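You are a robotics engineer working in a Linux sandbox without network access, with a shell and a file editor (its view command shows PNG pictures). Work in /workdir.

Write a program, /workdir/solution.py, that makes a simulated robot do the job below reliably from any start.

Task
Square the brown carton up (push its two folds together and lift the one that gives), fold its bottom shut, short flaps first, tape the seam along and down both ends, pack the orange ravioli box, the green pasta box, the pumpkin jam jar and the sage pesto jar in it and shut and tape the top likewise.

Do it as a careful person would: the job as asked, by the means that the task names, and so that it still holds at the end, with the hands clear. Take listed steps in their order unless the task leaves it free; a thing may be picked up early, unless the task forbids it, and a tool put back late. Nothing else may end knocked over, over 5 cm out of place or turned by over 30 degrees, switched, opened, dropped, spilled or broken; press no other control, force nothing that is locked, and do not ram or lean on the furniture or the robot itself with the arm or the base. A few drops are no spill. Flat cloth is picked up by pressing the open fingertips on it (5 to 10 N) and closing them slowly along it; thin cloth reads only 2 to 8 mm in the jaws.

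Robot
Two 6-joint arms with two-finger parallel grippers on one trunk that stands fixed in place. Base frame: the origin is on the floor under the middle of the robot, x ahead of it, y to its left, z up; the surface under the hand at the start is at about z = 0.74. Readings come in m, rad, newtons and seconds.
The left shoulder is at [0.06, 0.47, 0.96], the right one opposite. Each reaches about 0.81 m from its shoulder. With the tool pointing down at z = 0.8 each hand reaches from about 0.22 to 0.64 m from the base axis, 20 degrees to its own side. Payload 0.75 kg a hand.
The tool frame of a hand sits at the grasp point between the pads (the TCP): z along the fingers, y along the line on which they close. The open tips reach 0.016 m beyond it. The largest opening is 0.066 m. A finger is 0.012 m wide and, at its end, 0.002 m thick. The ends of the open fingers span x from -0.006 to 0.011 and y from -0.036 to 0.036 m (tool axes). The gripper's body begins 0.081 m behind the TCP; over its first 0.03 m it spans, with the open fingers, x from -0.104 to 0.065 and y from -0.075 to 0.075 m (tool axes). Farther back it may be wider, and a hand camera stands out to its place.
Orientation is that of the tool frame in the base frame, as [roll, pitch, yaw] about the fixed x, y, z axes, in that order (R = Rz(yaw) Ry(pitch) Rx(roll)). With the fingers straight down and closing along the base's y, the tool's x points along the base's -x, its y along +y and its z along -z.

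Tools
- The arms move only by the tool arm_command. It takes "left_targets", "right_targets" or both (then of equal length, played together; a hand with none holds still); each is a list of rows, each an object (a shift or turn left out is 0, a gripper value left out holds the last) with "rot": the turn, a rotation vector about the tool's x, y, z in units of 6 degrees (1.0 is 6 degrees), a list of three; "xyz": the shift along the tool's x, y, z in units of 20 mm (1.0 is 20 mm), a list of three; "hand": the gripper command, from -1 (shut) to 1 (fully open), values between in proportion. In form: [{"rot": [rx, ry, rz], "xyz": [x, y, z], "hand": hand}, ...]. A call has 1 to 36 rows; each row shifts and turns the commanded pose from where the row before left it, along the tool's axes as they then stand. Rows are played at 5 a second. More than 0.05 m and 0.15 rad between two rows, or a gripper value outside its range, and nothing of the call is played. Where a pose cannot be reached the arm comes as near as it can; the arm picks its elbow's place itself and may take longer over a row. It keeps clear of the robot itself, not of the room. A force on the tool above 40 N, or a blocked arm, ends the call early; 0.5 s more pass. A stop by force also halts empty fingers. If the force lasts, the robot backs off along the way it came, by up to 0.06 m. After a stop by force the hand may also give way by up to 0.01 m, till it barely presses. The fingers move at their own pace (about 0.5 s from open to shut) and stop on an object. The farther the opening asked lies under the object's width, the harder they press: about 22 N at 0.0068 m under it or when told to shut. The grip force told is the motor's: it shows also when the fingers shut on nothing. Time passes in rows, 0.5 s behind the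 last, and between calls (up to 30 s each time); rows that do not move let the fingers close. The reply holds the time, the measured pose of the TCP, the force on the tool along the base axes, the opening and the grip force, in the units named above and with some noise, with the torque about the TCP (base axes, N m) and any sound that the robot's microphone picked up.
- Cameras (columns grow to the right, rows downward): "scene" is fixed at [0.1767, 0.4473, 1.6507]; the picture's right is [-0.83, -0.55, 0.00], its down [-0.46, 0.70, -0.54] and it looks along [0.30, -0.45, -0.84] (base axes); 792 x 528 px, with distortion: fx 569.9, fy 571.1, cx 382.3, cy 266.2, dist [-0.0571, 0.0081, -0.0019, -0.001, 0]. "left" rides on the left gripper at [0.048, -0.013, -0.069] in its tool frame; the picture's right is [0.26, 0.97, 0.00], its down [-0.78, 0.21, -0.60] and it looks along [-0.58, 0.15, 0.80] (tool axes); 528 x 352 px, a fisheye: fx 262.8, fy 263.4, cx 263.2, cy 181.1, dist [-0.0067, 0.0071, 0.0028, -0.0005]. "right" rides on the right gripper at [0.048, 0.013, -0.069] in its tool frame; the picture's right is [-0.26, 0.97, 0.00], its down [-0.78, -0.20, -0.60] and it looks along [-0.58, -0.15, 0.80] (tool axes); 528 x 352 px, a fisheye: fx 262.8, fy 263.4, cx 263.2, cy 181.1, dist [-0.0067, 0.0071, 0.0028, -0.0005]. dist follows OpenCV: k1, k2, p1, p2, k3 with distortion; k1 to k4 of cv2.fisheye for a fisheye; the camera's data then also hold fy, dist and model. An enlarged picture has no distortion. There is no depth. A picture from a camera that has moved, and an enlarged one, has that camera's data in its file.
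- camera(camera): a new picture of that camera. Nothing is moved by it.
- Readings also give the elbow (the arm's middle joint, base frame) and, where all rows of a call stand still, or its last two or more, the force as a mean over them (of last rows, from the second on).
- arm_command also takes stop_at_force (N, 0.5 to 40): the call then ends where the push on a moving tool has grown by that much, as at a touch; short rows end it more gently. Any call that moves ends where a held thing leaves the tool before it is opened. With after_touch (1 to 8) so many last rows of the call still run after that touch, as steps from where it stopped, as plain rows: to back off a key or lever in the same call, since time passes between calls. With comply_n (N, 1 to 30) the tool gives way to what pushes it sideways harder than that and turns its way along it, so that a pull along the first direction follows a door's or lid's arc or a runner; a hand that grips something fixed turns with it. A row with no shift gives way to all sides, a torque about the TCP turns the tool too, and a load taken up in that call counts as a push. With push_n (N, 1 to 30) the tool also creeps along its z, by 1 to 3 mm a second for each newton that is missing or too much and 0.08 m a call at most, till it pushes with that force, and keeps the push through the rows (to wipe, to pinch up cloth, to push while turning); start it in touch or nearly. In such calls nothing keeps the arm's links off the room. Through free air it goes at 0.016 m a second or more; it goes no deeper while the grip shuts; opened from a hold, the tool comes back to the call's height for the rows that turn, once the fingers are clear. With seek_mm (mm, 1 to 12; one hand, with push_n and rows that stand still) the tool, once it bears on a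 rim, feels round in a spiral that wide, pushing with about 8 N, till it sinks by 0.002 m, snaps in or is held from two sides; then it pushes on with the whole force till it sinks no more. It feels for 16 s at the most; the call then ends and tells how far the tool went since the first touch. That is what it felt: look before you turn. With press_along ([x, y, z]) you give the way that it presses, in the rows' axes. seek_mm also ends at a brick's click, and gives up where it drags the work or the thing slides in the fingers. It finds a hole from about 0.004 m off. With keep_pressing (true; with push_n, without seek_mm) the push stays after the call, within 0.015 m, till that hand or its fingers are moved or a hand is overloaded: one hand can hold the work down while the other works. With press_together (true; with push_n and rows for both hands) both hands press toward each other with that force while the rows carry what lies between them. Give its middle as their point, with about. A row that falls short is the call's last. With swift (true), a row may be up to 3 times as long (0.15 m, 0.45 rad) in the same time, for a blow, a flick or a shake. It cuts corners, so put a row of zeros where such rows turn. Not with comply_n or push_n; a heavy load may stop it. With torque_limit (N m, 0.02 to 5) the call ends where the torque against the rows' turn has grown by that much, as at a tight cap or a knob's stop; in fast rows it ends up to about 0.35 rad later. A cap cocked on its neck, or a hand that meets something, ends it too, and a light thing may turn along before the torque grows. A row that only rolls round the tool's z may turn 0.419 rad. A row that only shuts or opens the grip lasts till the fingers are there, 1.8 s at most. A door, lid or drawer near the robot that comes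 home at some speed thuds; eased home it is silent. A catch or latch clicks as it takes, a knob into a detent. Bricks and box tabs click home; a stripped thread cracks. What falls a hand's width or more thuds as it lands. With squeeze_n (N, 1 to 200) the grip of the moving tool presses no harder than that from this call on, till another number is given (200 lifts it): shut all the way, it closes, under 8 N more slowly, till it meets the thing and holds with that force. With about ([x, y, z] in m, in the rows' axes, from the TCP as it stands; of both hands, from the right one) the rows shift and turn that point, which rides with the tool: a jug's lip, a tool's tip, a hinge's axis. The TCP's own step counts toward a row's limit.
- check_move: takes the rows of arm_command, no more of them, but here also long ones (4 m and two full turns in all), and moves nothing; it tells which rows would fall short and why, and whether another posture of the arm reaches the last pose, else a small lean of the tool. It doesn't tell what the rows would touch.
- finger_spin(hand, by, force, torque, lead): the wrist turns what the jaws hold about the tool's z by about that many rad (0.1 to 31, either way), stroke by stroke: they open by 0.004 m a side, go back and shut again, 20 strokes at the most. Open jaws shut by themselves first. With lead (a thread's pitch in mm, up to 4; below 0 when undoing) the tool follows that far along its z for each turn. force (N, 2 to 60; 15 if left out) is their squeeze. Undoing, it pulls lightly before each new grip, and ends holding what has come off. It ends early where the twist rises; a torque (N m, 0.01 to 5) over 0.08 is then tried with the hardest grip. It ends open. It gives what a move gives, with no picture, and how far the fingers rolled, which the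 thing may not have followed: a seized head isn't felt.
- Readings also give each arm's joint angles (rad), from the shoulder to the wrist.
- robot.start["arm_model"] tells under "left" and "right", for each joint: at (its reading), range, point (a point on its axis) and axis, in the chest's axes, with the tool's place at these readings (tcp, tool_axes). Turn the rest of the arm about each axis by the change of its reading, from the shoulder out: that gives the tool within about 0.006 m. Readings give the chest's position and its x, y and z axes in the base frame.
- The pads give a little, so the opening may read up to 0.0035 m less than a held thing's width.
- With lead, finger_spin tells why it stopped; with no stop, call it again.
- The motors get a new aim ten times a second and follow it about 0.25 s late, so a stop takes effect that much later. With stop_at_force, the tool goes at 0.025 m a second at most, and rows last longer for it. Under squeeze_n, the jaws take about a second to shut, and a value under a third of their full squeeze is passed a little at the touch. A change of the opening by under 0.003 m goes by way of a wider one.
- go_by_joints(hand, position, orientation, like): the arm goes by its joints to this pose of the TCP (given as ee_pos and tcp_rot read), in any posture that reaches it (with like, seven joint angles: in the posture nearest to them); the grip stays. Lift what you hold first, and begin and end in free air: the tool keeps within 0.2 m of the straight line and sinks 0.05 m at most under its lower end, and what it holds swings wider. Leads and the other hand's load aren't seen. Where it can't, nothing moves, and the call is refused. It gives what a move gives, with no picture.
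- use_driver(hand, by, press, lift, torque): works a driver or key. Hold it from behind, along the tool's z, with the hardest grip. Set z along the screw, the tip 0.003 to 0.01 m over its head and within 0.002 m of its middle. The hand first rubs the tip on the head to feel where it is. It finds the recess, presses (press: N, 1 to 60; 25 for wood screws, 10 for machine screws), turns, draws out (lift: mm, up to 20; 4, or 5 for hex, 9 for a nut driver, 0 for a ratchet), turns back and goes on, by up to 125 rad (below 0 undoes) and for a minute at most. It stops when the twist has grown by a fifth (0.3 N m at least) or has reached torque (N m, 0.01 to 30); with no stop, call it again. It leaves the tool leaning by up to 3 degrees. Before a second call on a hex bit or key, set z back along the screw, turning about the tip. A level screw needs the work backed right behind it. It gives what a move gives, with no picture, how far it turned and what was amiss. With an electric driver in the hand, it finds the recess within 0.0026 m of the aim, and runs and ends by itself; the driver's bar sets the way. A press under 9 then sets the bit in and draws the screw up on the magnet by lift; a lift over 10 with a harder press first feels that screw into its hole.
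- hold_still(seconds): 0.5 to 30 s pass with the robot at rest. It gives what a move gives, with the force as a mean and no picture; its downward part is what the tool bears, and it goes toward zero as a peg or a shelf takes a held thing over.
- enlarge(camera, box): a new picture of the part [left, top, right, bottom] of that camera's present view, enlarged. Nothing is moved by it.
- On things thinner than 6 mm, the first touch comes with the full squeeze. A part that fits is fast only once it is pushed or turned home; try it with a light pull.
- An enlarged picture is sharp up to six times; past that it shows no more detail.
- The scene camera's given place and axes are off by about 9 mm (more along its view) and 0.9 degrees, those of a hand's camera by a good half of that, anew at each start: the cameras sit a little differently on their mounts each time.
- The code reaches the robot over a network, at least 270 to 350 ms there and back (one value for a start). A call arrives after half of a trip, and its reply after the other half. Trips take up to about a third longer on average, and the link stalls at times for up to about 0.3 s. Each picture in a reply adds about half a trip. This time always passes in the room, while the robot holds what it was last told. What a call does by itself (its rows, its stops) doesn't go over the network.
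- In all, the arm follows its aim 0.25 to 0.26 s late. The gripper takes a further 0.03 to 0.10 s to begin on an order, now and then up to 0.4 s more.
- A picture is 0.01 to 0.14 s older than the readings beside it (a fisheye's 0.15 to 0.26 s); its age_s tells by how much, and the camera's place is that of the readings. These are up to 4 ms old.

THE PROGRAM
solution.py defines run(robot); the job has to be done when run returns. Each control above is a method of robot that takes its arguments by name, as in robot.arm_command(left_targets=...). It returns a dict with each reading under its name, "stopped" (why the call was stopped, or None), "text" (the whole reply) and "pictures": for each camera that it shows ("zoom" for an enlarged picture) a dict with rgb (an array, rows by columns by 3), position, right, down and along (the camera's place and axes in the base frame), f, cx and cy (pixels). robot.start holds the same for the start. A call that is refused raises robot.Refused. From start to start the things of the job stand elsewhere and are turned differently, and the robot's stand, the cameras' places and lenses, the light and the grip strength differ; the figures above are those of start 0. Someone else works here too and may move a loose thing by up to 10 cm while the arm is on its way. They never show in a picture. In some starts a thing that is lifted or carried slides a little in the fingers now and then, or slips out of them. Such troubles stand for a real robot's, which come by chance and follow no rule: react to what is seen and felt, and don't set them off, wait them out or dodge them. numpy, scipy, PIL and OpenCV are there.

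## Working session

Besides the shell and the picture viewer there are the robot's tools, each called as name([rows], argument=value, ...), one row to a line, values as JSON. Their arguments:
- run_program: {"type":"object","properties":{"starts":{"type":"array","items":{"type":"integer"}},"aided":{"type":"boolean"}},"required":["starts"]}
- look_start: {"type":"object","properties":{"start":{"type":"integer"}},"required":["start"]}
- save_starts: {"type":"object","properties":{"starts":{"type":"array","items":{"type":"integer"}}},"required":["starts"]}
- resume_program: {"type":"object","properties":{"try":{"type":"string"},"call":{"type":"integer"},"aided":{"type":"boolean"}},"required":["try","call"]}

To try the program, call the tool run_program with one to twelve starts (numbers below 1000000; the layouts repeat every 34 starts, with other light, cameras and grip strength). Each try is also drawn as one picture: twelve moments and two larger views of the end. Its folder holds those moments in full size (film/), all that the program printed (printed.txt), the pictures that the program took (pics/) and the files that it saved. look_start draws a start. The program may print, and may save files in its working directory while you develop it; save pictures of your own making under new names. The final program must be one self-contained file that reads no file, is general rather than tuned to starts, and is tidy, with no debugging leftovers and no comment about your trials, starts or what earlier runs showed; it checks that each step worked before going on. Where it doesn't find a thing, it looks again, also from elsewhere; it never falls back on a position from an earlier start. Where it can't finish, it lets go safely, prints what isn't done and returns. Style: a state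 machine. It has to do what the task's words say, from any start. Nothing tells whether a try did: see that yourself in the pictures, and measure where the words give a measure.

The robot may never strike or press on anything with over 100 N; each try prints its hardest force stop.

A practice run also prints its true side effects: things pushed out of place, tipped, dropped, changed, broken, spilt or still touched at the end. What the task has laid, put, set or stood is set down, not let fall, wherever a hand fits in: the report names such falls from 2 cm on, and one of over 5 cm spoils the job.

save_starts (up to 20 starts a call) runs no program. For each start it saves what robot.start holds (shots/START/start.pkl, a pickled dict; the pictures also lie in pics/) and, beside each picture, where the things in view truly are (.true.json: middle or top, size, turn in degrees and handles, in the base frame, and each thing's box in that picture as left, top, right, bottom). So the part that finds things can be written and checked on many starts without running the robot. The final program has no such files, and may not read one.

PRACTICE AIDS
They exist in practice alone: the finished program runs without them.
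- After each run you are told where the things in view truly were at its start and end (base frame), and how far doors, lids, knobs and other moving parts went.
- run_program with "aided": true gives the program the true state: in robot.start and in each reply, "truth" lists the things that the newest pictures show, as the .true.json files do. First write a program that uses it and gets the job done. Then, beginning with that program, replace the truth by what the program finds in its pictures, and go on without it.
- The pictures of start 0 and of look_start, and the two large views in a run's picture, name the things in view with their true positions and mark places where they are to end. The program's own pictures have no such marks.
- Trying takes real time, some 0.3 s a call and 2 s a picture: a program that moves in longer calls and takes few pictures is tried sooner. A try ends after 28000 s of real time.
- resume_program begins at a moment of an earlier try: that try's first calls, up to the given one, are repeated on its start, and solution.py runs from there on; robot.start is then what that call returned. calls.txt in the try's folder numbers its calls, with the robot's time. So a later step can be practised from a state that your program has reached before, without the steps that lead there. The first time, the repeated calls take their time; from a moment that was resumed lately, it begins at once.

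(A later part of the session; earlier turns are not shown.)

```bash
cd /workdir; cat dev/aid.py dev/truth_eyes.py mk o dev/log.py dev/pics.py dev/fake.py dev/fake_eyes.py
```

```text
# ---- development only
import pickle, base64
np.set_printoptions(precision=3, suppress=True, linewidth=200)
import builtins
def print(*a):
    with open('out.txt','a') as f: builtins.print(*a,file=f)
SHOWGOODS=[0]; LOG=[]; SNAP=[]; TRUTH={}; SEEN={}; COUNT=[0]
def mm(p): return (np.array(p)*1000).round().astype(int)
def pack(o):
    if isinstance(o,(Place,Aim,Hold)) or type(o).__name__ in globals().get('PLAIN',()): return {'__c':type(o).__name__,**{k:pack(v) for k,v in vars(o).items()}}
    if isinstance(o,dict): return {k:pack(v) for k,v in o.items()}
    if isinstance(o,(list,tuple)): return type(o)(pack(v) for v in o)
    return o
def unpack(o):
    if isinstance(o,dict) and '__c' in o:
        x=object.__new__(globals()[o['__c']]); vars(x).update({k:unpack(v) for k,v in o.items() if k!='__c'}); return x
    if isinstance(o,dict): return {k:unpack(v) for k,v in o.items()}
    if isinstance(o,(list,tuple)): return type(o)(unpack(v) for v in o)
    return o
def memory(job):
    own=lambda o:pack({k:v for k,v in vars(o).items() if not isinstance(v,(Rig,Arm,Eyes)) and k!='robot'})
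    return pickle.dumps({'job':own(job),'eyes':own(job.eyes),'left':own(job.left),'right':own(job.right),'n':COUNT[0],'seen':SEEN})
_call=Rig.call
def call(self,control,**k):
    r=_call(self,control,**k); COUNT[0]+=1
    if 'truth' in r and r.get('pictures'): TRUTH.clear(); TRUTH.update({t['name']:t for t in r['truth']}); SEEN.update(TRUTH)
    LOG.append((COUNT[0],control,{a:b for a,b in k.items() if not a.endswith('targets')},{a:b for a,b in r.items() if a!='pictures'},{a.name:(a.aim.point,a.point,a.sag) for a in self.arms}))
    odd=[l[:140] for l in r['text'].split('\n') if l and not l.startswith(('left_','right_','chest','clock','stopped: None','stopped: no','stops so far','pic','left joints','right joints'))]
    if control in('arm_command','go_by_joints') and (odd or r['stopped']): print('  !',COUNT[0],[o for o in odd if not o.startswith('stopped')],(r['stopped'] or '')[:90])
    if 'clock' in r: self.clock=r['clock']
    return r
Rig.call=call
def true_box():
    T=TRUTH; g=lambda k:T.get('brown carton'+k); W=[np.array(g(k)['centre']) if g(k) else None for k in('',' back wall',' left wall',' right wall')]
    if all(w is None for w in W): return None
    if g('') and g('')['tilt']<30 or g('') and g('')['tilt']>150: v=turn(Z,g('')['yaw'])@-X
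    elif W[2] is not None and W[3] is not None: v=unit(level(W[2]-W[3]))
    elif g(''): v=turn(Z,g('')['yaw'])@-X
    else:
        k=[k for k in(' back wall',' left wall',' right wall') if g(k)][0]; v=unit(level(np.array(g(k)['centre'])-g(k)['pivot'])+1e-9)
        if k!=' back wall': v=np.cross(Z,v)
    if v@[-0.4,0.9,0]<0: v=-v
    if W[2] is not None and W[3] is not None: c=(W[2]+W[3])/2
    elif W[0] is not None and W[1] is not None: c=(W[0]+W[1])/2
    elif W[0] is not None and g('')['tilt']<10:
        a=corner(); c=W[0]-v*0.075*cos(a)+Z*(0.075*sin(a)+0.0018)
    elif W[1] is not None and corner()<10: c=W[1]+v*0.075-Z*0.005
    elif W[2] is not None and corner()<10: c=W[2]-v*0.11-Z*0.002
    else: return None
    return Place(c,heading(v)-90)
def status():
    s=''.join(f" {''.join(w[0] for w in n.split()[2:])}={x['now']:.0f}" for n,x in sorted(TRUTH.items()) if 'now' in x and (abs(x['now'])>1.5) and not ('bottom' in n and abs(x['now']-90)<1.5 or 'wall' in n and abs(x['now']-89.5)<1) and 'back wall' not in n and 'right wall' not in n)
    b=true_box()
    if b: s+=''.join(f" {n[:2]}{mm(b.local(x['centre']))}t{x.get('tilt',0):.0f}" for n,x in TRUTH.items() if n in BERTHS and SHOWGOODS[0] and norm(b.local(x['centre'])[:2])<0.13)
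    k=TRUTH.get('brown carton',{})
    return s+(f" | {mm(b.middle)} {b.yaw:.0f}" if b else ' | ?')+f" t{k.get('tilt')}"
def note(self,tag,*v):
    SHOWGOODS[0]=tag=='out'
    if tag not in globals().get('QUIET',()) and self.state in globals().get('WATCH',(self.state,)):
        self.rig.call('camera',camera='scene')
        print(f"[{COUNT[0]}] {tag}",*[mm(x) if np.abs(x).max()<2 else np.round(x) for x in v],*([gunline(self),status().split('|')[1]] if gunline(self) else [status(),'e',*[mm(a.point-a.aim.point) for a in self.rig.arms]]))
def gunline(self):
    if self.right.work is TIP or np.allclose(self.right.work,TIP) or 'red tape gun' not in TRUTH: return ''
    h=true_hold(self.right); b=true_box() or self.box; r=self.right.tcp+self.right.axes@h.roller
    g=TRUTH['red tape gun']; d=unit(np.array(g['centre'])-g['handles'][0]); rake=np.degrees(np.arctan2(-d@b.v,-d[2]))-10.6
    return f"roller {mm(b.local(r)-Z*0.054)} rake {rake:.0f} tw {wrap(heading(d)-heading(-b.v)):.0f},{g['tilt']} slip {mm(h.roller-self.right.work)} F{np.round(self.right.force@b.axes).astype(int)}"
def true_hold(arm):
    g=TRUTH['red tape gun']; p,R=arm.tcp,arm.axes; c=R.T@(np.array(g['centre'])-p); hd=R.T@(np.array(g['handles'][0])-p); d=unit(c-hd)
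    G=turn(Z,180)@rotation(Y*np.arctan2(d[2],d[0]))@np.diag([-1.,1,-1]); G=G@rotation(Z*(np.arcsin(d@G[:,1])-np.arctan2(0.0167,0.0893)))
    return Hold(G,(c+hd)/2+G@(GUN_ROLLER-[-0.0446,-0.0083,0]))
Job.note=note
def run(robot):
    job=Job(robot); SEEN.update({t['name']:t for t in robot.start.get('truth',[])}); job.rig.clock=robot.start['clock']
    if 'RESUME' in globals():
        m=pickle.loads(base64.b64decode(RESUME)); COUNT[0]=m['n']; SEEN.update(m['seen'])
        for k,o in(('job',job),('eyes',job.eyes),('left',job.left),('right',job.right)): vars(o).update(unpack(m[k]))
    if 'JUMP' in globals(): job.state=JUMP
    try:
        while job.state and not (job.state==globals().get('STOP') and SNAP):
            SNAP.append((COUNT[0],job.state,memory(job))); was=job.state; job.step(); SHOWGOODS[0]=0
            print(f'== {was} done [{COUNT[0]}] {job.rig.clock:.0f}s',status())
        SNAP.append((COUNT[0],job.state,memory(job)))
    except Trouble as t: print('TROUBLE',t)
    finally: pickle.dump({'log':LOG,'snap':SNAP},open('log.pkl','wb'))


class Eyes:
    def __init__(self, rig): self.rig=rig
    def snap(self,c='scene'): self.rig.call('camera',camera=c)
    def look(self,*targets,distance=0.42,scene=True):
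        rig=self.rig; rig.rise(CLEAR,[a for a,t in zip(rig.arms,targets) if t is not None])
        rig.enter([None if t is None else viewing(a,np.array(t),distance) for a,t in zip(rig.arms,targets)])
        T={}
        for c in [a.name for a,t in zip(rig.arms,targets) if t is not None]+['scene']*scene: self.snap(c); T.update(TRUTH)
        TRUTH.update(T)
    def glance(self):
        self.snap('left'); self.snap('right')
    def board_and_gun(self):
        self.look([0.43,0.2,0.76],[0.42,-0.52,0.77],distance=0.45,scene=False)
        t=SEEN['gift board']; g=SEEN['red tape gun']; return Place(at_height(t['centre'],TABLE),t['yaw']),Place(g['centre'],g['yaw'])
    def table_edge(self,flat): return min(0.31,flat.middle[0]-0.15)
    def carton(self,guess,arms=None):
        flat=guess.corner<40; t=at_height(guess.middle,TABLE) if flat else guess.middle+0.02*Z
        self.look(*[t if a in (arms or self.rig.arms) else None for a in self.rig.arms],distance=0.52 if flat else 0.42); b=true_box()
        if b is None: raise Trouble('carton unseen')
        if abs(b.middle[2]-(guess.stance if guess.stance!=LYING else TABLE+0.004+0.075*sin(corner())))>0.015: raise Trouble('carton height')
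        c=Carton(b,guess.stance,corner(),guess.flaps)
        for n,x in TRUTH.items():
            if 'flap' in n and guess.stance!=LYING and x['pivot'][2]>guess.stance:
                l=c.local(np.array(x['pivot'])); c.flaps[(0 if l[0]<0 else 1) if 'front' in n or 'back' in n else (2 if l[1]>0 else 3)]=x['now']
        print('   carton',mm(b.middle),round(b.yaw),'off',mm(c.middle-guess.middle)[:2],round(b.yaw-guess.yaw),round(c.corner),c.flaps.round().astype(int))
        return c
    def goods(self,names,board):
        self.look(board.point(0,-0.04,0.03),None,distance=0.42,scene=False); self.rig.enter((resting(self.rig.left),None))
        return {n:Good(n,SEEN[n]['centre'],SEEN[n]['yaw']) for n in names}
    def good(self,g,arm):
        self.snap(arm.name); n=Good(g.name,SEEN[g.name]['centre'],SEEN[g.name]['yaw'])
        if norm(n.middle-g.middle)>0.005: print('MOVED',mm(n.middle-g.middle))
        return n
    def gun(self,guess):
        self.look(None,guess.middle,distance=0.36,scene=False); t=SEEN['red tape gun']; print('   gun',mm(t['centre']-guess.middle),round(t['yaw']-guess.yaw),t['tilt']); return Place(t['centre'],t['yaw'])
    def gun_in_hand(self):
        for c in('right','scene','left'):
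            self.snap(c)
            if 'red tape gun' in TRUTH: h=true_hold(self.rig.right); print('   hold',mm(h.roller)); return h
        print('gun unseen'); return Hold(turn(Z,180)@turn(Y,47)@np.diag([-1.,1,-1]),[0.137,0.044,0.135])


def corner():
    for T in(TRUTH,SEEN):
        for k in('left','right'):
            if f'brown carton {k} wall' in T: return T[f'brown carton {k} wall']['now']
    return 85
#!/usr/bin/env python3
# mk [-r RUN STATE[:k]] [-s STOP] [-j JUMP] [-w watch,states] [-t] extra files...
import sys,glob,pickle,py_compile,os,base64
os.chdir('/workdir'); a=sys.argv[1:]; head=''; eyes='src/b_eyes.py'
while a and a[0].startswith('-'):
    o=a.pop(0)
    if o=='-r':
        run=sorted(glob.glob(f'runs/{a.pop(0)}*'))[-1]; name,_,k=a.pop(0).partition(':')
        n,st,m=[s for s in pickle.load(open(run+'/log.pkl','rb'))['snap'] if s[1]==name][int(k or 0)]
        head+=f'RESUME={base64.b64encode(m)!r}\n'; print('resume',run,'call',n); open('tmp/resume','w').write(f'{run} {n}')
    if o=='-s': head+=f'STOP={a.pop(0)!r}\n'
    if o=='-j': head+=f'JUMP={a.pop(0)!r}\n'
    if o=='-w': head+=f'WATCH={a.pop(0).split(",")!r}\n'
    if o=='-t': eyes='dev/truth_eyes.py'
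open('solution.py','w').write(''.join(open(f).read() for f in['src/a_base.py','src/b_look.py',eyes,'src/c_moves.py','src/d_job.py','dev/aid.py']+a)+head)
py_compile.compile('solution.py',doraise=True)
#!/bin/bash
# o RUN [from-pattern] [lines] [width]
for d in runs/$1*; do echo "--- $d"; tr -s ' ' < $d/out.txt | sed 's/\[ /[/g; s/\. / /g; s/\.\]/]/g; s/ e \[.*//; s/the force on the tool passed its limit at//; s/(the readings.*//; s/stopped in //' | awk -v p="${2:-.}" '$0~p{f=1} f' | grep -v "survey done\|draw_near done\|goal .0 0 0\|^ ! [0-9]* ..heard: rip.. $" | cut -c1-${4:-130} | head -${3:-30}; done
# log.py RUNDIR from to : calls with tips, forces, stretch
import sys,glob,pickle,numpy as np
from scipy.spatial.transform import Rotation as R
run=sorted(glob.glob(f'/workdir/runs/{sys.argv[1]}*'))[-1]; a,b=map(int,sys.argv[2:4]); hs=sys.argv[4:] or ['left','right']
for n,c,k,r,A in pickle.load(open(run+'/log.pkl','rb'))['log']:
    if a<=n<=b and c not in('camera','enlarge'):
        s=f'{n}'
        for h in hs:
            p=np.array(r[h+'_ee_pos']); M=R.from_euler('xyz',r[h+'_tcp_rot']).as_matrix(); w=p-0.1997*M[:,2]-[0.06,0.47 if h=='left' else -0.47,0.96]
            s+=f" | {(A[h][1]*1000).round().astype(int)} e{((A[h][1]-A[h][0])*1000).round().astype(int)} F{np.round(r[h+'_force']).astype(int)} s{np.linalg.norm(w)*1000:.0f}"
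        print(' '.join(s.split()),(r['stopped'] or '')[:70])
# pics.py RUN cols width crop(l,t,r,b or -) calls... : pictures of those calls -> tmp/a.png
import sys,glob,pickle
from PIL import Image,ImageDraw
run=sorted(glob.glob(f'/workdir/runs/{sys.argv[1]}*'))[-1]; cols=int(sys.argv[2]); w=int(sys.argv[3]); crop=None if sys.argv[4]=='-' else tuple(map(int,sys.argv[4].split(',')))
calls=[e[0] for e in pickle.load(open(run+'/log.pkl','rb'))['log'] if e[1] in('camera','enlarge')]
fs=sorted(f for f in glob.glob(run+'/pics/*.png') if not f.split('/')[-1].startswith('000')); M=dict(zip(calls[::-1],fs[::-1]))
ims=[]
for a in sys.argv[5:]:
    for n in ([k for k in calls if int(a.split("-")[0])<=k<=int(a.split("-")[1])] if "-" in a else [min(calls,key=lambda k:abs(k-int(a)))]):
        im=Image.open(M[n]).convert('RGB')
        if crop and 'scene' in M[n]: im=im.crop(crop)
        im=im.resize((w,int(w*im.height/im.width)),Image.LANCZOS); ImageDraw.Draw(im).text((2,2),str(n),fill=(0,255,0),font_size=16); ims.append(im)
h=max(i.height for i in ims); W=Image.new('RGB',(cols*w,h*((len(ims)+cols-1)//cols)))
for j,im in enumerate(ims): W.paste(im,((j%cols)*w,(j//cols)*h))
W.save('/workdir/tmp/a.png')
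# dry run of solution.py against a kinematic stand-in: fake.py START... | fake.py -r
import sys,glob,pickle,runpy,os,json,io,contextlib,numpy as np
sys.path.insert(0,'/workdir/dev'); import lib0 as L
from scipy.spatial.transform import Rotation as Rot
class Fake:
    class Refused(Exception): pass
    def __init__(s,a):
        log=[]
        if a=='-r':
            run,n=open('/workdir/tmp/resume').read().split(); log=[e for e in pickle.load(open(f"/workdir/{run}/log.pkl","rb"))["log"] if e[0]<=int(n)]; a=run.split('start')[-1]
        s.st=st=int(a); s.start=pickle.load(open(f'/workdir/shots/{st%34}/start.pkl','rb')); s.pics=dict(s.start['pictures']); s.T={}
        for f in glob.glob(f'/workdir/shots/{st%34}/pics/*.true.json'): s.T.update({t['name']:t for t in json.load(open(f))['things']})
        for e in log: s.start.update(e[3]); s.T.update({t['name']:t for t in e[3].get('truth',[])})
        s.start['truth']=list(s.T.values()); s.r=dict(s.start); s.clock=0; s.n=0; s.said=set()
        s.P={h:(np.array(s.r[h+'_ee_pos']),Rot.from_euler('xyz',s.r[h+'_tcp_rot']).as_matrix()) for h in L.SIDES}
        s.q={h:np.array(s.r[h+'_joint angles'])[[0,1,3,4,5,6]] for h in L.SIDES}
    def reply(s,dt=0.4,**k):
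        s.clock+=dt; r=dict(s.r,text='',stopped=None,clock=s.clock,pictures={}); r.update(k)
        for h in L.SIDES:
            r[h+'_ee_pos']=s.P[h][0].tolist(); r[h+'_tcp_rot']=Rot.from_matrix(s.P[h][1]).as_euler('xyz').tolist(); q=s.q[h].tolist(); r[h+'_joint angles']=q[:2]+[0]+q[2:]
        return r
    def say(s,key,*t):
        if key not in s.said: s.said.add(key); print('FAKE',s.st,*key,*t,file=sys.__stdout__)
    def arm_command(s,**k):
        s.n+=1; st=sys._getframe(1)
        while st and st.f_code.co_name!='step': st=st.f_back
        st=st.f_locals['self'].state if st else ''
        for i in range(36):
          for h in L.SIDES:
            rows=k.get(h+'_targets',[])
            if i<len(rows):
                row=rows[i]; d=np.array(row['xyz'])*0.02; w=np.radians(6)*np.array(row['rot']); p,R=s.P[h]
                if 'hand' in row: s.r[h+'_grip_width']=max(0.051,(row['hand']+1)*0.033)
                if np.linalg.norm(d)>0.05 or np.linalg.norm(w)>0.15: s.say((st,h,'step'),d,w)
                s.P[h]=(p+R@d,R@L.rmat(w)); q=L.ik(h,*s.P[h],near=s.q[h])
                if L.reach(h,*s.P[h])>0.592: s.say((st,h,'reach'),round(L.reach(h,*s.P[h]),3),(s.P[h][0]*1000).round())
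                if q is not None:
                    if L.margin(q)<0.03: s.say((st,h,'limit'),q.round(2))
                    if np.abs(q-s.q[h]).max()>0.6: s.say((st,h,'jump'),s.q[h].round(2),q.round(2))
                    s.q[h]=q
        return s.reply(0.85+0.2*max(len(k.get(h+'_targets',[])) for h in L.SIDES))
    def go_by_joints(s,hand,position,orientation,like):
        s.P[hand]=(np.array(position),Rot.from_euler('xyz',orientation).as_matrix()); s.q[hand]=np.delete(like,2); s.say((hand,'flip',s.n),s.q[hand].round(2)); return s.reply(4)
    def camera(s,camera): return s.reply(pictures={camera:s.pics[camera]})
    def enlarge(s,camera,box): return s.reply(pictures={'zoom':s.pics[camera]})
    def hold_still(s,seconds): return s.reply(seconds)
os.chdir("/workdir/tmp"); import signal; signal.alarm(100)
for a in sys.argv[1:]:
    F=Fake(a); G=runpy.run_path('/workdir/solution.py')['run'].__globals__ if 0 else {}
    exec(compile(open('/workdir/solution.py').read().replace('raise Trouble(f"no succ','raise  Trouble(f"no succ').replace('raise Trouble(','str(').replace('if given > ','if 1 or given > '),'solution.py','exec'),G); exec(open('/workdir/dev/fake_eyes.py').read(),G); G['FAKE']=F
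    with contextlib.redirect_stdout(io.StringIO()) as o: G['run'](F)
    print('FAKE',a,'done',round(F.clock),'s',F.n,'calls',open('out.txt').read().strip().split('\n')[-1][:60])
Job.note=lambda *a:None
import sys
def _bg(self):
    self.look([0.43,0.2,0.76],[0.42,-0.52,0.77],distance=0.45)
    t=FAKE.T.get('gift board',{'centre':[.5,.22,0],'yaw':0}); g=FAKE.T.get('red tape gun',{'centre':[0.45,-0.48,0.769],'yaw':12}); return Place(at_height(t['centre'],TABLE),t['yaw']),Place(g['centre'],g['yaw'])
def _carton(self,g,arms=None):
    self.look(*[g.middle+0.02*Z if a in (arms or self.rig.arms) else None for a in self.rig.arms]); n=sys._getframe(2).f_code.co_name
    if n=='survey':
        t=FAKE.T['brown carton left wall']; b=FAKE.T['brown carton back wall']; v=unit(level(np.array(t['centre'])-b['centre'])); return Carton(Place(np.array(t['centre'])-0.11*v,heading(v)-90),LYING,2)
    if n=="fold_short_flaps": g.flaps[:2]=0
    if n=='true_up': g.corner=90 if hasattr(self,'k') else 80; self.k=1
    return g
Eyes.board_and_gun=_bg; Eyes.carton=_carton
Rig.bear=lambda self,pair,*a:self.go(pair)
Eyes.gun=lambda self,g:(self.look(None,g.middle,distance=0.36),g)[1]
Eyes.gun_in_hand=lambda self,*a:Hold(turn(Z,180)@turn(Y,47)@np.diag([-1.,1,-1]),[0.137,0.044,0.135])
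Eyes.table_edge=lambda self,flat:min(0.31,flat.middle[0]-0.15)
def _goods(self,names,board):
    self.look(board.point(0,-0.04,0.03),None,distance=0.42,scene=False); self.rig.enter((resting(self.rig.left),None))
    G={n:Good(n,FAKE.T[n]['centre'],FAKE.T[n]['yaw']) for n in names}
    G.update({n:g for n,g in RELAID.items() if n in names}); return G
RELAID={}; _cr=choose_relay
def choose_relay(*a):
    g,r=_cr(*a); RELAID[g.name]=g; return g,r
Eyes.goods=_goods; Eyes.good=lambda self,g,arm:g
```

```bash
cd /workdir; ./o 055_start14 "fold_short_flaps done" 40 170; ./o 055_start5 "return_gun done" 40 170; ./o 055_start27 "hold_beside done" 40 200
```

```text
--- runs/055_start14
== fold_short_flaps done [118] 290s lbf=138 lw=88 rbf=123 | [388 -134 866] 42 t90
 carton [384 -132 866] 42 off [4 -1] 1 88 [-2 -2 83 75]
[130] held 50 [2 2 13] [0 1 6] lbf=93 lw=88 rbf=83 | [390 -142 866] 43 t90
[132] held 50 [-4 -3 17] [0 1 6] lbf=94 lw=87 rbf=84 | [390 -142 866] 43 t90
[134] held 51 [-8 -7 17] [0 2 6] lbf=94 lw=87 rbf=84 | [390 -142 866] 43 t90
[144] far [-6 -1 1] fbf=4 lbf=96 | [387 -140 866] 44 t90
== fold_long_flaps done [147] 332s fbf=4 lbf=96 | [387 -140 866] 44 t90
 carton [394 -146 866] 43 off [10 -13] 1 88 [1 52 86 89]
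== fold_long_flaps done [152] 335s bbf=52 lbf=86 lw=88 | [394 -146 866] 43 t90
[165] near [6 -1 9] bbf=51 btf=19 fbf=78 | [424 -143 864] 55 t91
== fold_near_flap done [165] 356s bbf=51 btf=19 fbf=78 | [424 -143 864] 55 t91
[169] above bbf=51 btf=8 fbf=79 ftf=-5 lw=92 | [425 -139 866] 55 t90
 carton [422 -138 867] 54 off [28 8] 11 92 [46 90 90 90]
TROUBLE the long flaps are not shut
--- runs/055_start5
== return_gun done [346] 619s | [349 -144 866] 50 t90
 carton [350 -144 866] 50 off [1 0] 0 90 [90 90 90 90]
[356] clamped -2 | [348 -147 867] 47 t90
[360] slid | [378 -214 866] 5 t90
 carton [378 -214 866] 4 off [-8 1] -4 90 [90 90 90 90]
[374] clamped -4 [-8 22 4] [10 -15 -6] | [378 -218 869] 4 t90
[376] rolled 220 | [367 -219 934] 6 t54
[378] rolled 217 | [374 -224 898] 12 t6
[380] rolled 224 | [401 -219 881] 9 t65
[382] rolled 224 | [411 -214 805] 8 t92
== turn_over done [383] 693s | [411 -214 805] 8 t92
 carton [408 -213 792] 10 off [23 2] 2 90 [0 0 0 0]
[398] spread ftf=-58 | [390 -218 819] -25 t180
== spread_flaps done [400] 726s ftf=-58 | [390 -218 819] -25 t180
TROUBLE carton height
--- runs/055_start27
== hold_beside done [291] 555s | [394 -140 866] 50 t90
 ! 292 ["right hand out of reach, approached as far as the arm can: row 7 (row 7: the arm can't take that pose from this posture; short by 0.005 m an"] 
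[300] [14, 12, 18] 1SNAP -1 roller [-4 12 13] rake 19 tw 2,91 slip [7 -1 -3] F[2 1 5] [392 -140 866] 50 t90
[305] [48, 12, 18] 1SNAP -2 roller [-3 49 13] rake 18 tw 3,91 slip [7 0 -2] F[1 -1 3] [392 -140 866] 50 t90
[309] [76, 12, 18] 1SNAP 0 roller [-6 77 13] rake 18 tw 2,91 slip [7 1 -3] F[1 -1 4] [392 -140 866] 50 t90
[314] [96, 12, 18] 1SNAP -1 roller [-3 98 13] rake 18 tw 3,91 slip [7 0 -2] F[1 0 4] [392 -140 866] 50 t90
 ! 323 ['heard: snap'] 
[324] [112, 12, 18] 0SNAPSNAP -14 roller [-16 128 -16] rake 15 tw -5,88 slip [7 2 -3] F[-2 1 0] [392 -140 866] 51 t90
[340] [126, -4, 55] 1SNAPSNAP -6 roller [-4 128 -3] rake 54 tw 0,91 slip [11 5 -2] F[6 9 -7] [392 -140 866] 51 t90
[345] [126, -26, 55] 1SNAPSNAP -7 roller [-7 127 -31] rake 53 tw -1,90 slip [11 9 -3] F[7 12 -7] [392 -140 866] 51 t90
[349] [126, -48, 55] 1SNAPSNAP -5 roller [-7 127 -52] rake 53 tw -1,90 slip [11 10 -4] F[7 10 -8] [392 -140 866] 51 t90
== tape_end done [350] 624s | [392 -140 866] 51 t90
 ! 351 ['heard: snap'] 
[352] cut roller [-6 177 103] rake 18 tw 3,91 slip [4 11 -1] F[1 2 -9] [392 -140 866] 51 t90
== cut done [352] 627s | [392 -140 866] 51 t90
```

```bash
cd /workdir; grep -n "== next_good done" runs/055_start0/out.txt | tail -1;  tail -60 runs/055_start0/out.txt | tr -s ' ' | sed 's/\[ /[/g; s/\. / /g; s/\.\]/]/g; s/ e \[.*//' | grep -v "heard: rip.. $" | cut -c1-170; echo; tail -22 runs/055_start24/out.txt | tr -s ' ' | sed 's/\[ /[/g; s/\. / /g; s/\.\]/]/g' | cut -c1-200
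```

```text
153:== next_good done [643] 1065s  btf=-47 ftf=-12 | [ 422 -108  792] 46 t90
[507] in btf=-47 ftf=-18 | [462 -176 792] 16 t90
[510] out btf=-47 ftf=-14 or[18 43 -25]t0 gr[-11 -71 -25]t0 | [465 -174 792] 14 t90
== pack done [510] 860s btf=-47 ftf=-14 | [465 -174 792] 14 t90
 carton [465 -174 792] 14 off [9 0] -2 89 [-47 -14 -1 -1]
== next_good done [518] 871s btf=-47 ftf=-14 | [465 -174 792] 14 t90
[530] gripped 49 btf=-47 ftf=-14 | [465 -174 792] 14 t90
[531] relay [360 10 764] 199.0 btf=-47 ftf=-14 | [465 -174 792] 14 t90
== bring_near done [538] 904s btf=-47 ftf=-14 | [465 -174 792] 14 t90
 carton [465 -174 792] 14 off [0 0] 0 89 [-47 -14 -1 -1]
== next_good done [546] 915s btf=-47 ftf=-14 | [465 -174 792] 14 t90
[557] gripped 47 btf=-47 ftf=-14 | [465 -174 792] 14 t90
[564] in ftf=-14 | [466 -172 792] 14 t90
[567] out btf=-47 ftf=-12 or[19 46 -25]t0 gr[-11 -71 -25]t0 pu[36 -14 -23]t87 | [466 -172 792] 14 t90
== pack done [567] 947s btf=-47 ftf=-12 | [466 -172 792] 14 t90
 carton [466 -172 792] 14 off [2 3] 0 89 [-47 -12 -1 -1]
== next_good done [575] 958s btf=-47 ftf=-12 | [466 -172 792] 14 t90
[587] gripped 49 btf=-47 ftf=-12 | [466 -172 792] 14 t90
[588] relay [360 10 764] 259.0 btf=-47 ftf=-12 | [466 -172 792] 14 t90
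== bring_near done [593] 988s btf=-47 ftf=-12 | [466 -172 792] 14 t90
 carton [466 -172 792] 14 off [0 0] 0 89 [-47 -12 -1 -1]
== next_good done [601] 1000s btf=-47 ftf=-12 | [466 -172 792] 14 t90
[613] gripped 49 btf=-47 ftf=-12 | [466 -172 792] 14 t90
[621] in btf=-47 ftf=-12 | [466 -172 792] 14 t90
[624] out btf=-47 ftf=-12 or[18 47 -25]t0 gr[-12 -71 -25]t0 pu[36 -13 -23]t87 sa[-28 -7 -24]t0 | [466 -166 792] 13 t90
== pack done [624] 1035s btf=-47 ftf=-12 | [466 -166 792] 13 t90
 carton [466 -166 792] 13 off [-1 6] -1 89 [-47 -12 -1 -1]
[633] clamped -3 ftf=-12 | [468 -166 792] 12 t90
[637] slid btf=-47 | [423 -109 792] 46 t90
 carton [422 -108 792] 46 off [27 21] -2 89 [-47 -12 -1 -1]
== next_good done [643] 1065s btf=-47 ftf=-12 | [422 -108 792] 46 t90
[648] squared btf=-47 ftf=-12 ltf=66 rtf=52 | [424 -110 792] 46 t90
[652] bent ftf=-12 ltf=132 rtf=121 | [423 -110 792] 46 t90
== fold_short_flaps done [654] 1094s ftf=-12 ltf=132 rtf=121 | [423 -110 792] 46 t90
 carton [423 -110 792] 46 off [1 -2] 0 89 [-47 -12 80 73]
[666] held 50 [-0 2 6] [-2 3 4] btf=-47 ftf=-12 ltf=86 rtf=83 | [424 -110 792] 46 t90
[668] held 49 [-0 4 8] [-2 3 1] btf=-47 ftf=-12 ltf=90 rtf=86 | [424 -110 792] 47 t90
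[670] held 49 [-5 0 4] [-2 1 -1] btf=-47 ftf=-12 ltf=91 rtf=88 | [423 -112 792] 47 t90
[679] far [-3 -4 4] btf=-47 ftf=90 ltf=94 rtf=90 | [422 -115 792] 48 t90
== fold_long_flaps done [682] 1132s btf=-47 ftf=90 ltf=94 rtf=90 | [422 -115 792] 48 t90
 carton [422 -116 792] 48 off [-1 -6] 2 89 [-47 51 88 86]
== fold_long_flaps done [687] 1135s btf=-47 ftf=51 ltf=88 rtf=86 | [422 -116 792] 48 t90
[700] near [0 1 0] btf=90 ftf=51 ltf=90 rtf=90 | [421 -120 792] 50 t90
== fold_near_flap done [700] 1156s btf=90 ftf=51 ltf=90 rtf=90 | [421 -120 792] 50 t90
[704] above btf=90 ftf=52 ltf=90 rtf=90 | [421 -120 792] 50 t90
 carton [421 -120 792] 50 off [-1 -4] 1 89 [90 90 90 90]
== hold_flaps done [714] 1175s btf=90 ftf=90 ltf=90 rtf=90 | [421 -120 792] 50 t90
 gun [13 2 0] 8 0
[724] gun up 22 btf=90 ftf=90 ltf=90 rtf=90 | [420 -120 792] 50 t90
== fetch_gun done [724] 1194s btf=90 ftf=90 ltf=90 rtf=90 | [420 -120 792] 50 t90
 hold [132 28 146]
 hold [134 41 142]
[748] [-126, -48, -38] 1 -9 roller [2 -127 -55] rake -35 tw 174,93 slip [-11 -11 1] F[2 -5 -9] [420 -120 792] 50 t90
 ! 753 ['heard: snap, rip'] 
[754] [-126, -28, -38] 1SNAP -10 roller [1 -127 -28] rake -34 tw 173,93 slip [-10 -12 1] F[-2 -4 -9] [420 -120 792] 50 t90
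[759] [-126, -8, -38] 1SNAP -11 roller [-3 -126 -14] rake -34 tw 176,92 slip [-7 -11 0] F[9 -17 -6] [420 -120 792] 50 t90
 ! 761 ['heard: snap'] stopped in row 3 (right hand): the force on the tool passed its limit at 40 N (the reading
 ! 762 [] stopped in row 4 (right hand): the force on the tool passed its limit at 40 N (the reading
TROUBLE something is in a hand's way

 carton [357 -212 797] 7 off [-6 0] 0 88 [-8 -36 0 0]
== next_good done [604] 1022s bbf=86 btf=-8 ftf=-36 lw=88 | [357 -212 797] 7 t86
[613] gripped 49 bbf=86 btf=-8 ftf=-36 lw=88 | [357 -212 797] 7 t86 e [2 -1 2] [-6 -1 4]
[614] relay [360 10 764] 40.0 bbf=86 btf=-8 ftf=-36 lw=88 | [357 -212 797] 7 t86 e [2 -1 2] [-6 -1 4]
== bring_near done [620] 1051s bbf=86 btf=-8 ftf=-36 lw=88 | [357 -212 797] 7 t86
 carton [357 -212 797] 7 off [0 0] 0 88 [-8 -36 0 0]
== next_good done [628] 1061s bbf=86 btf=-8 ftf=-36 lw=88 | [357 -212 797] 7 t86
[640] gripped 49 bbf=86 btf=-8 fbf=86 ftf=-36 lw=88 | [357 -212 797] 7 t86 e [-5 -1 4] [0 0 -1]
 ! 647 [] stopped in row 19 (right hand): the force on the tool passed its limit at 40 N (the readin
[648] in bbf=87 btf=41 fbf=87 ftf=-36 lw=88 | [334 -219 796] 2 t91 e [-6 -1 4] [0 0 0]
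[651] out bbf=87 btf=17 fbf=87 ftf=-36 lw=88 or[-7 72 -25]t2 gr[-7 -68 -25]t2 pu[49 -10 -27]t1 sa[-5 10 -25]t11 | [337 -219 796] 2 t88 e [-5 -1 5] [2 4 8]
== pack done [651] 1096s bbf=87 btf=17 fbf=87 ftf=-36 lw=88 | [337 -219 796] 2 t88
 carton [338 -219 796] 2 off [-18 -7] -4 88 [18 -36 0 0]
[662] clamped -6 bbf=87 btf=18 fbf=87 ftf=-36 lw=88 | [336 -216 796] -1 t87 e [3 -4 7] [-3 2 0]
[666] slid bbf=87 fbf=87 ftf=-36 lw=88 | [388 -144 796] 43 t87 e [0 1 8] [4 -10 0]
 carton [388 -143 796] 44 off [-7 -13] -4 88 [18 -36 0 0]
== next_good done [672] 1131s bbf=87 btf=18 fbf=87 ftf=-36 lw=88 | [388 -143 796] 44 t87
 ! 678 [] stopped in row 2 (left hand): the force on the tool passed its limit at 40 N (the readings
[679] squared bbf=87 btf=18 fbf=87 ftf=-36 ltf=3 lw=88 rtf=2 | [391 -152 796] 43 t88 e [0 0 0] [0 0 0]
 ! 680 [] stopped in row 3 (left hand): the force on the tool passed its limit at 46 N (the readings
[681] jam btf=18 ftf=-36 lw=88 rtf=2 | [395 -161 792] 43 t90 e [0 0 0] [0 0 0]
TROUBLE short flaps jam
```

```bash
cd /workdir; ./o 055_start0 "return_gun done" 34 170; ./o 055_start24 "return_gun done" 40 170; ./o 055_start11 "return_gun done" 30 170
```

```text
--- runs/055_start0
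== return_gun done [352] 595s | [396 -141 866] 53 t90
 carton [396 -141 866] 53 off [0 0] 0 89 [90 90 90 90]
[362] clamped -3 | [394 -143 866] 53 t90
[366] slid | [388 -214 866] 8 t90
 carton [388 -212 866] 8 off [3 3] 0 89 [90 90 90 90]
[380] clamped -3 [-10 26 4] [10 -16 -7] | [388 -214 869] 8 t90
[382] rolled 223 | [378 -216 934] 7 t54
[384] rolled 219 | [377 -221 904] 11 t3
[386] rolled 225 | [394 -218 886] 9 t61
[388] rolled 226 | [403 -213 808] 8 t88
== turn_over done [389] 665s | [403 -213 808] 8 t88
 carton [400 -213 792] 11 off [15 2] 3 89 [1 1 0 0]
[404] spread btf=-64 ftf=-16 | [466 -201 792] 17 t90
== spread_flaps done [406] 697s btf=-64 ftf=-16 | [466 -201 792] 17 t90
 carton [466 -201 792] 16 off [66 12] 6 89 [-48 -13 -1 -1]
== next_good done [414] 707s btf=-48 ftf=-13 | [466 -201 792] 16 t90
[426] gripped 51 btf=-48 ftf=-13 | [466 -200 792] 16 t90
[427] relay [360 -10 760] 169.0 btf=-48 ftf=-13 | [466 -200 792] 16 t90
== bring_near done [432] 736s btf=-48 ftf=-13 | [466 -200 792] 16 t90
 carton [466 -201 792] 16 off [0 0] 0 89 [-48 -13 -1 -1]
== next_good done [440] 746s btf=-48 ftf=-13 | [466 -201 792] 16 t90
[449] gripped 51 btf=-48 ftf=-13 | [466 -201 792] 16 t90
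[457] in btf=-48 ftf=-20 | [457 -174 793] 16 t89
[460] out btf=-48 ftf=-13 or[19 43 -25]t0 | [456 -174 792] 16 t90
== pack done [460] 779s btf=-48 ftf=-13 | [456 -174 792] 16 t90
 carton [456 -174 792] 16 off [-11 27] 0 89 [-48 -13 -1 -1]
== next_good done [468] 790s btf=-48 ftf=-13 | [456 -174 792] 16 t90
[477] gripped 51 btf=-48 ftf=-13 | [456 -174 792] 16 t90
[478] relay [360 10 760] 259.0 btf=-48 ftf=-13 | [456 -174 792] 16 t90
== bring_near done [483] 816s btf=-48 ftf=-13 | [456 -174 792] 16 t90
 carton [456 -174 792] 16 off [0 0] 0 89 [-48 -13 -1 -1]
== next_good done [491] 829s btf=-48 ftf=-13 | [456 -174 792] 16 t90
[500] gripped 52 btf=-48 ftf=-13 | [456 -174 792] 16 t90
[507] in btf=-47 ftf=-18 | [462 -176 792] 16 t90
--- runs/055_start24
== return_gun done [377] 642s bbf=86 fbf=86 ftf=2 lw=88 | [408 -130 866] 47 t90
 carton [408 -130 866] 47 off [0 0] 0 88 [86 86 90 90]
[387] clamped -3 bbf=86 fbf=86 lw=88 | [404 -130 866] 47 t90
[391] slid bbf=86 fbf=86 lw=88 | [386 -212 866] 7 t90
 carton [386 -211 866] 7 off [1 4] -1 88 [86 86 90 90]
[405] clamped -3 [-6 18 2] [7 -12 -8] bbf=86 fbf=86 lw=88 | [386 -210 868] 6 t90
[407] rolled 223 bbf=86 fbf=86 lw=88 | [370 -209 934] 5 t54
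[409] rolled 226 bbf=86 fbf=86 lw=88 | [374 -213 894] 0 t7
[411] rolled 229 bbf=86 fbf=86 lw=88 | [399 -214 874] -4 t66
[413] rolled 224 bbf=86 fbf=86 lw=88 | [407 -211 798] -4 t92
== turn_over done [414] 715s bbf=86 fbf=86 lw=88 | [407 -211 798] -4 t92
 carton [404 -212 797] -3 off [19 3] -11 88 [0 1 0 0]
[429] spread bbf=86 btf=-8 fbf=86 ftf=-37 lw=88 | [354 -213 797] 11 t94
== spread_flaps done [431] 748s bbf=86 btf=-8 fbf=86 ftf=-37 lw=88 | [354 -213 797] 11 t94
 carton [362 -214 797] 7 off [-42 -2] 10 88 [-8 -36 0 0]
== next_good done [439] 758s bbf=86 btf=-8 ftf=-36 lw=88 | [362 -214 797] 7 t94
[451] gripped 51 btf=-8 fbf=86 ftf=-36 lw=88 | [362 -214 797] 7 t94
[452] relay [360 10 760] 190.0 btf=-8 fbf=86 ftf=-36 lw=88 | [362 -214 797] 7 t94
== bring_near done [457] 789s btf=-8 fbf=86 ftf=-36 lw=88 | [362 -214 797] 7 t94
 carton [362 -214 797] 7 off [0 0] 0 88 [-8 -36 0 0]
== next_good done [465] 801s bbf=86 btf=-8 ftf=-36 lw=88 | [362 -214 797] 7 t94
[477] gripped 51 bbf=86 btf=-8 fbf=86 ftf=-36 lw=88 | [362 -214 797] 7 t94
[484] in bbf=86 btf=-8 fbf=86 ftf=-36 lw=88 | [362 -212 797] 7 t93
[487] out bbf=86 btf=-8 fbf=86 ftf=-36 lw=88 or[0 72 -25]t4 | [362 -212 797] 7 t94
== pack done [487] 836s bbf=86 btf=-8 fbf=86 ftf=-36 lw=88 | [362 -212 797] 7 t94
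 carton [362 -212 797] 7 off [1 2] 0 88 [-8 -36 0 0]
== next_good done [495] 848s bbf=86 btf=-8 ftf=-36 lw=88 | [362 -212 797] 7 t94
MOVED [-62 -13 0]
[508] gripped 51 btf=-8 fbf=86 ftf=-36 lw=88 | [362 -212 797] 7 t94
[509] relay [360 10 760] 186.0 btf=-8 fbf=86 ftf=-36 lw=88 | [362 -212 797] 7 t94
== bring_near done [514] 881s btf=-8 fbf=86 ftf=-36 lw=88 | [362 -212 797] 7 t94
 carton [362 -212 797] 7 off [0 0] 0 88 [-8 -36 0 0]
== next_good done [522] 892s bbf=86 btf=-8 ftf=-36 lw=88 | [362 -212 797] 7 t94
[533] gripped 51 bbf=86 btf=-8 fbf=86 ftf=-36 lw=88 | [362 -212 797] 7 t94
[541] in bbf=86 btf=-8 fbf=86 ftf=-36 lw=88 | [362 -212 797] 7 t94
[544] out bbf=86 btf=-8 fbf=86 ftf=-36 or[0 73 -25]t4 gr[-2 -67 -25]t4 | [363 -213 797] 7 t94
== pack done [544] 928s bbf=86 btf=-8 fbf=86 ftf=-36 | [363 -213 797] 7 t94
 carton [362 -212 797] 7 off [0 0] 0 88 [-8 -36 0 0]
== next_good done [552] 940s bbf=86 btf=-8 ftf=-36 lw=88 | [362 -212 797] 7 t94
[561] gripped 49 btf=-8 ftf=-36 lw=88 | [362 -212 797] 7 t94
--- runs/055_start11
== return_gun done [370] 636s | [401 -146 866] 53 t90
 carton [401 -145 866] 53 off [0 1] 0 90 [90 90 90 90]
[380] clamped -2 | [400 -148 866] 53 t90
[384] slid | [391 -216 866] 8 t90
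 carton [390 -214 866] 8 off [5 1] 0 90 [90 90 90 90]
[398] clamped -1 [-8 23 2] [8 -15 -6] | [390 -214 868] 8 t90
[400] rolled 226 | [378 -216 942] 8 t54
[402] rolled 224 | [372 -216 912] 8 t4
[404] rolled 227 | [382 -216 892] 8 t63
[406] rolled 228 | [387 -214 806] 8 t91
== turn_over done [407] 708s | [387 -214 806] 8 t91
 carton [389 -214 793] 9 off [4 0] 1 90 [1 1 0 0]
[422] spread btf=-105 ftf=-99 | [394 -211 792] 12 t90
== spread_flaps done [424] 741s btf=-105 ftf=-99 | [394 -211 792] 12 t90
 carton [393 -212 792] 12 off [4 3] 2 90 [-62 -58 -1 0]
== next_good done [432] 753s btf=-62 ftf=-58 | [393 -212 792] 12 t90
[444] gripped 51 btf=-62 ftf=-58 | [393 -212 792] 12 t90
[445] relay [320 30 760] 65.0 btf=-62 ftf=-58 | [393 -212 792] 12 t90
== bring_near done [450] 782s btf=-62 ftf=-58 | [393 -212 792] 12 t90
 carton [393 -212 792] 12 off [0 0] 0 90 [-62 -58 -1 0]
== next_good done [458] 794s btf=-62 ftf=-58 | [393 -212 792] 12 t90
[472] gripped 51 btf=-62 ftf=-58 | [393 -212 792] 12 t90
[478] in btf=-62 ftf=-58 | [393 -212 792] 12 t90
[481] out btf=-62 ftf=-58 or[-2 69 -25]t0 | [393 -212 792] 12 t90
== pack done [481] 831s btf=-62 ftf=-58 | [393 -212 792] 12 t90
 carton [393 -212 792] 12 off [0 0] 0 90 [-62 -58 -1 0]
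== next_good done [489] 844s btf=-62 ftf=-58 | [393 -212 792] 12 t90
[501] gripped 51 btf=-62 ftf=-58 | [393 -212 792] 12 t90
[502] relay [320 30 760] 65.0 btf=-62 ftf=-58 | [393 -212 792] 12 t90
== bring_near done [509] 877s btf=-62 ftf=-58 | [393 -212 792] 12 t90
```

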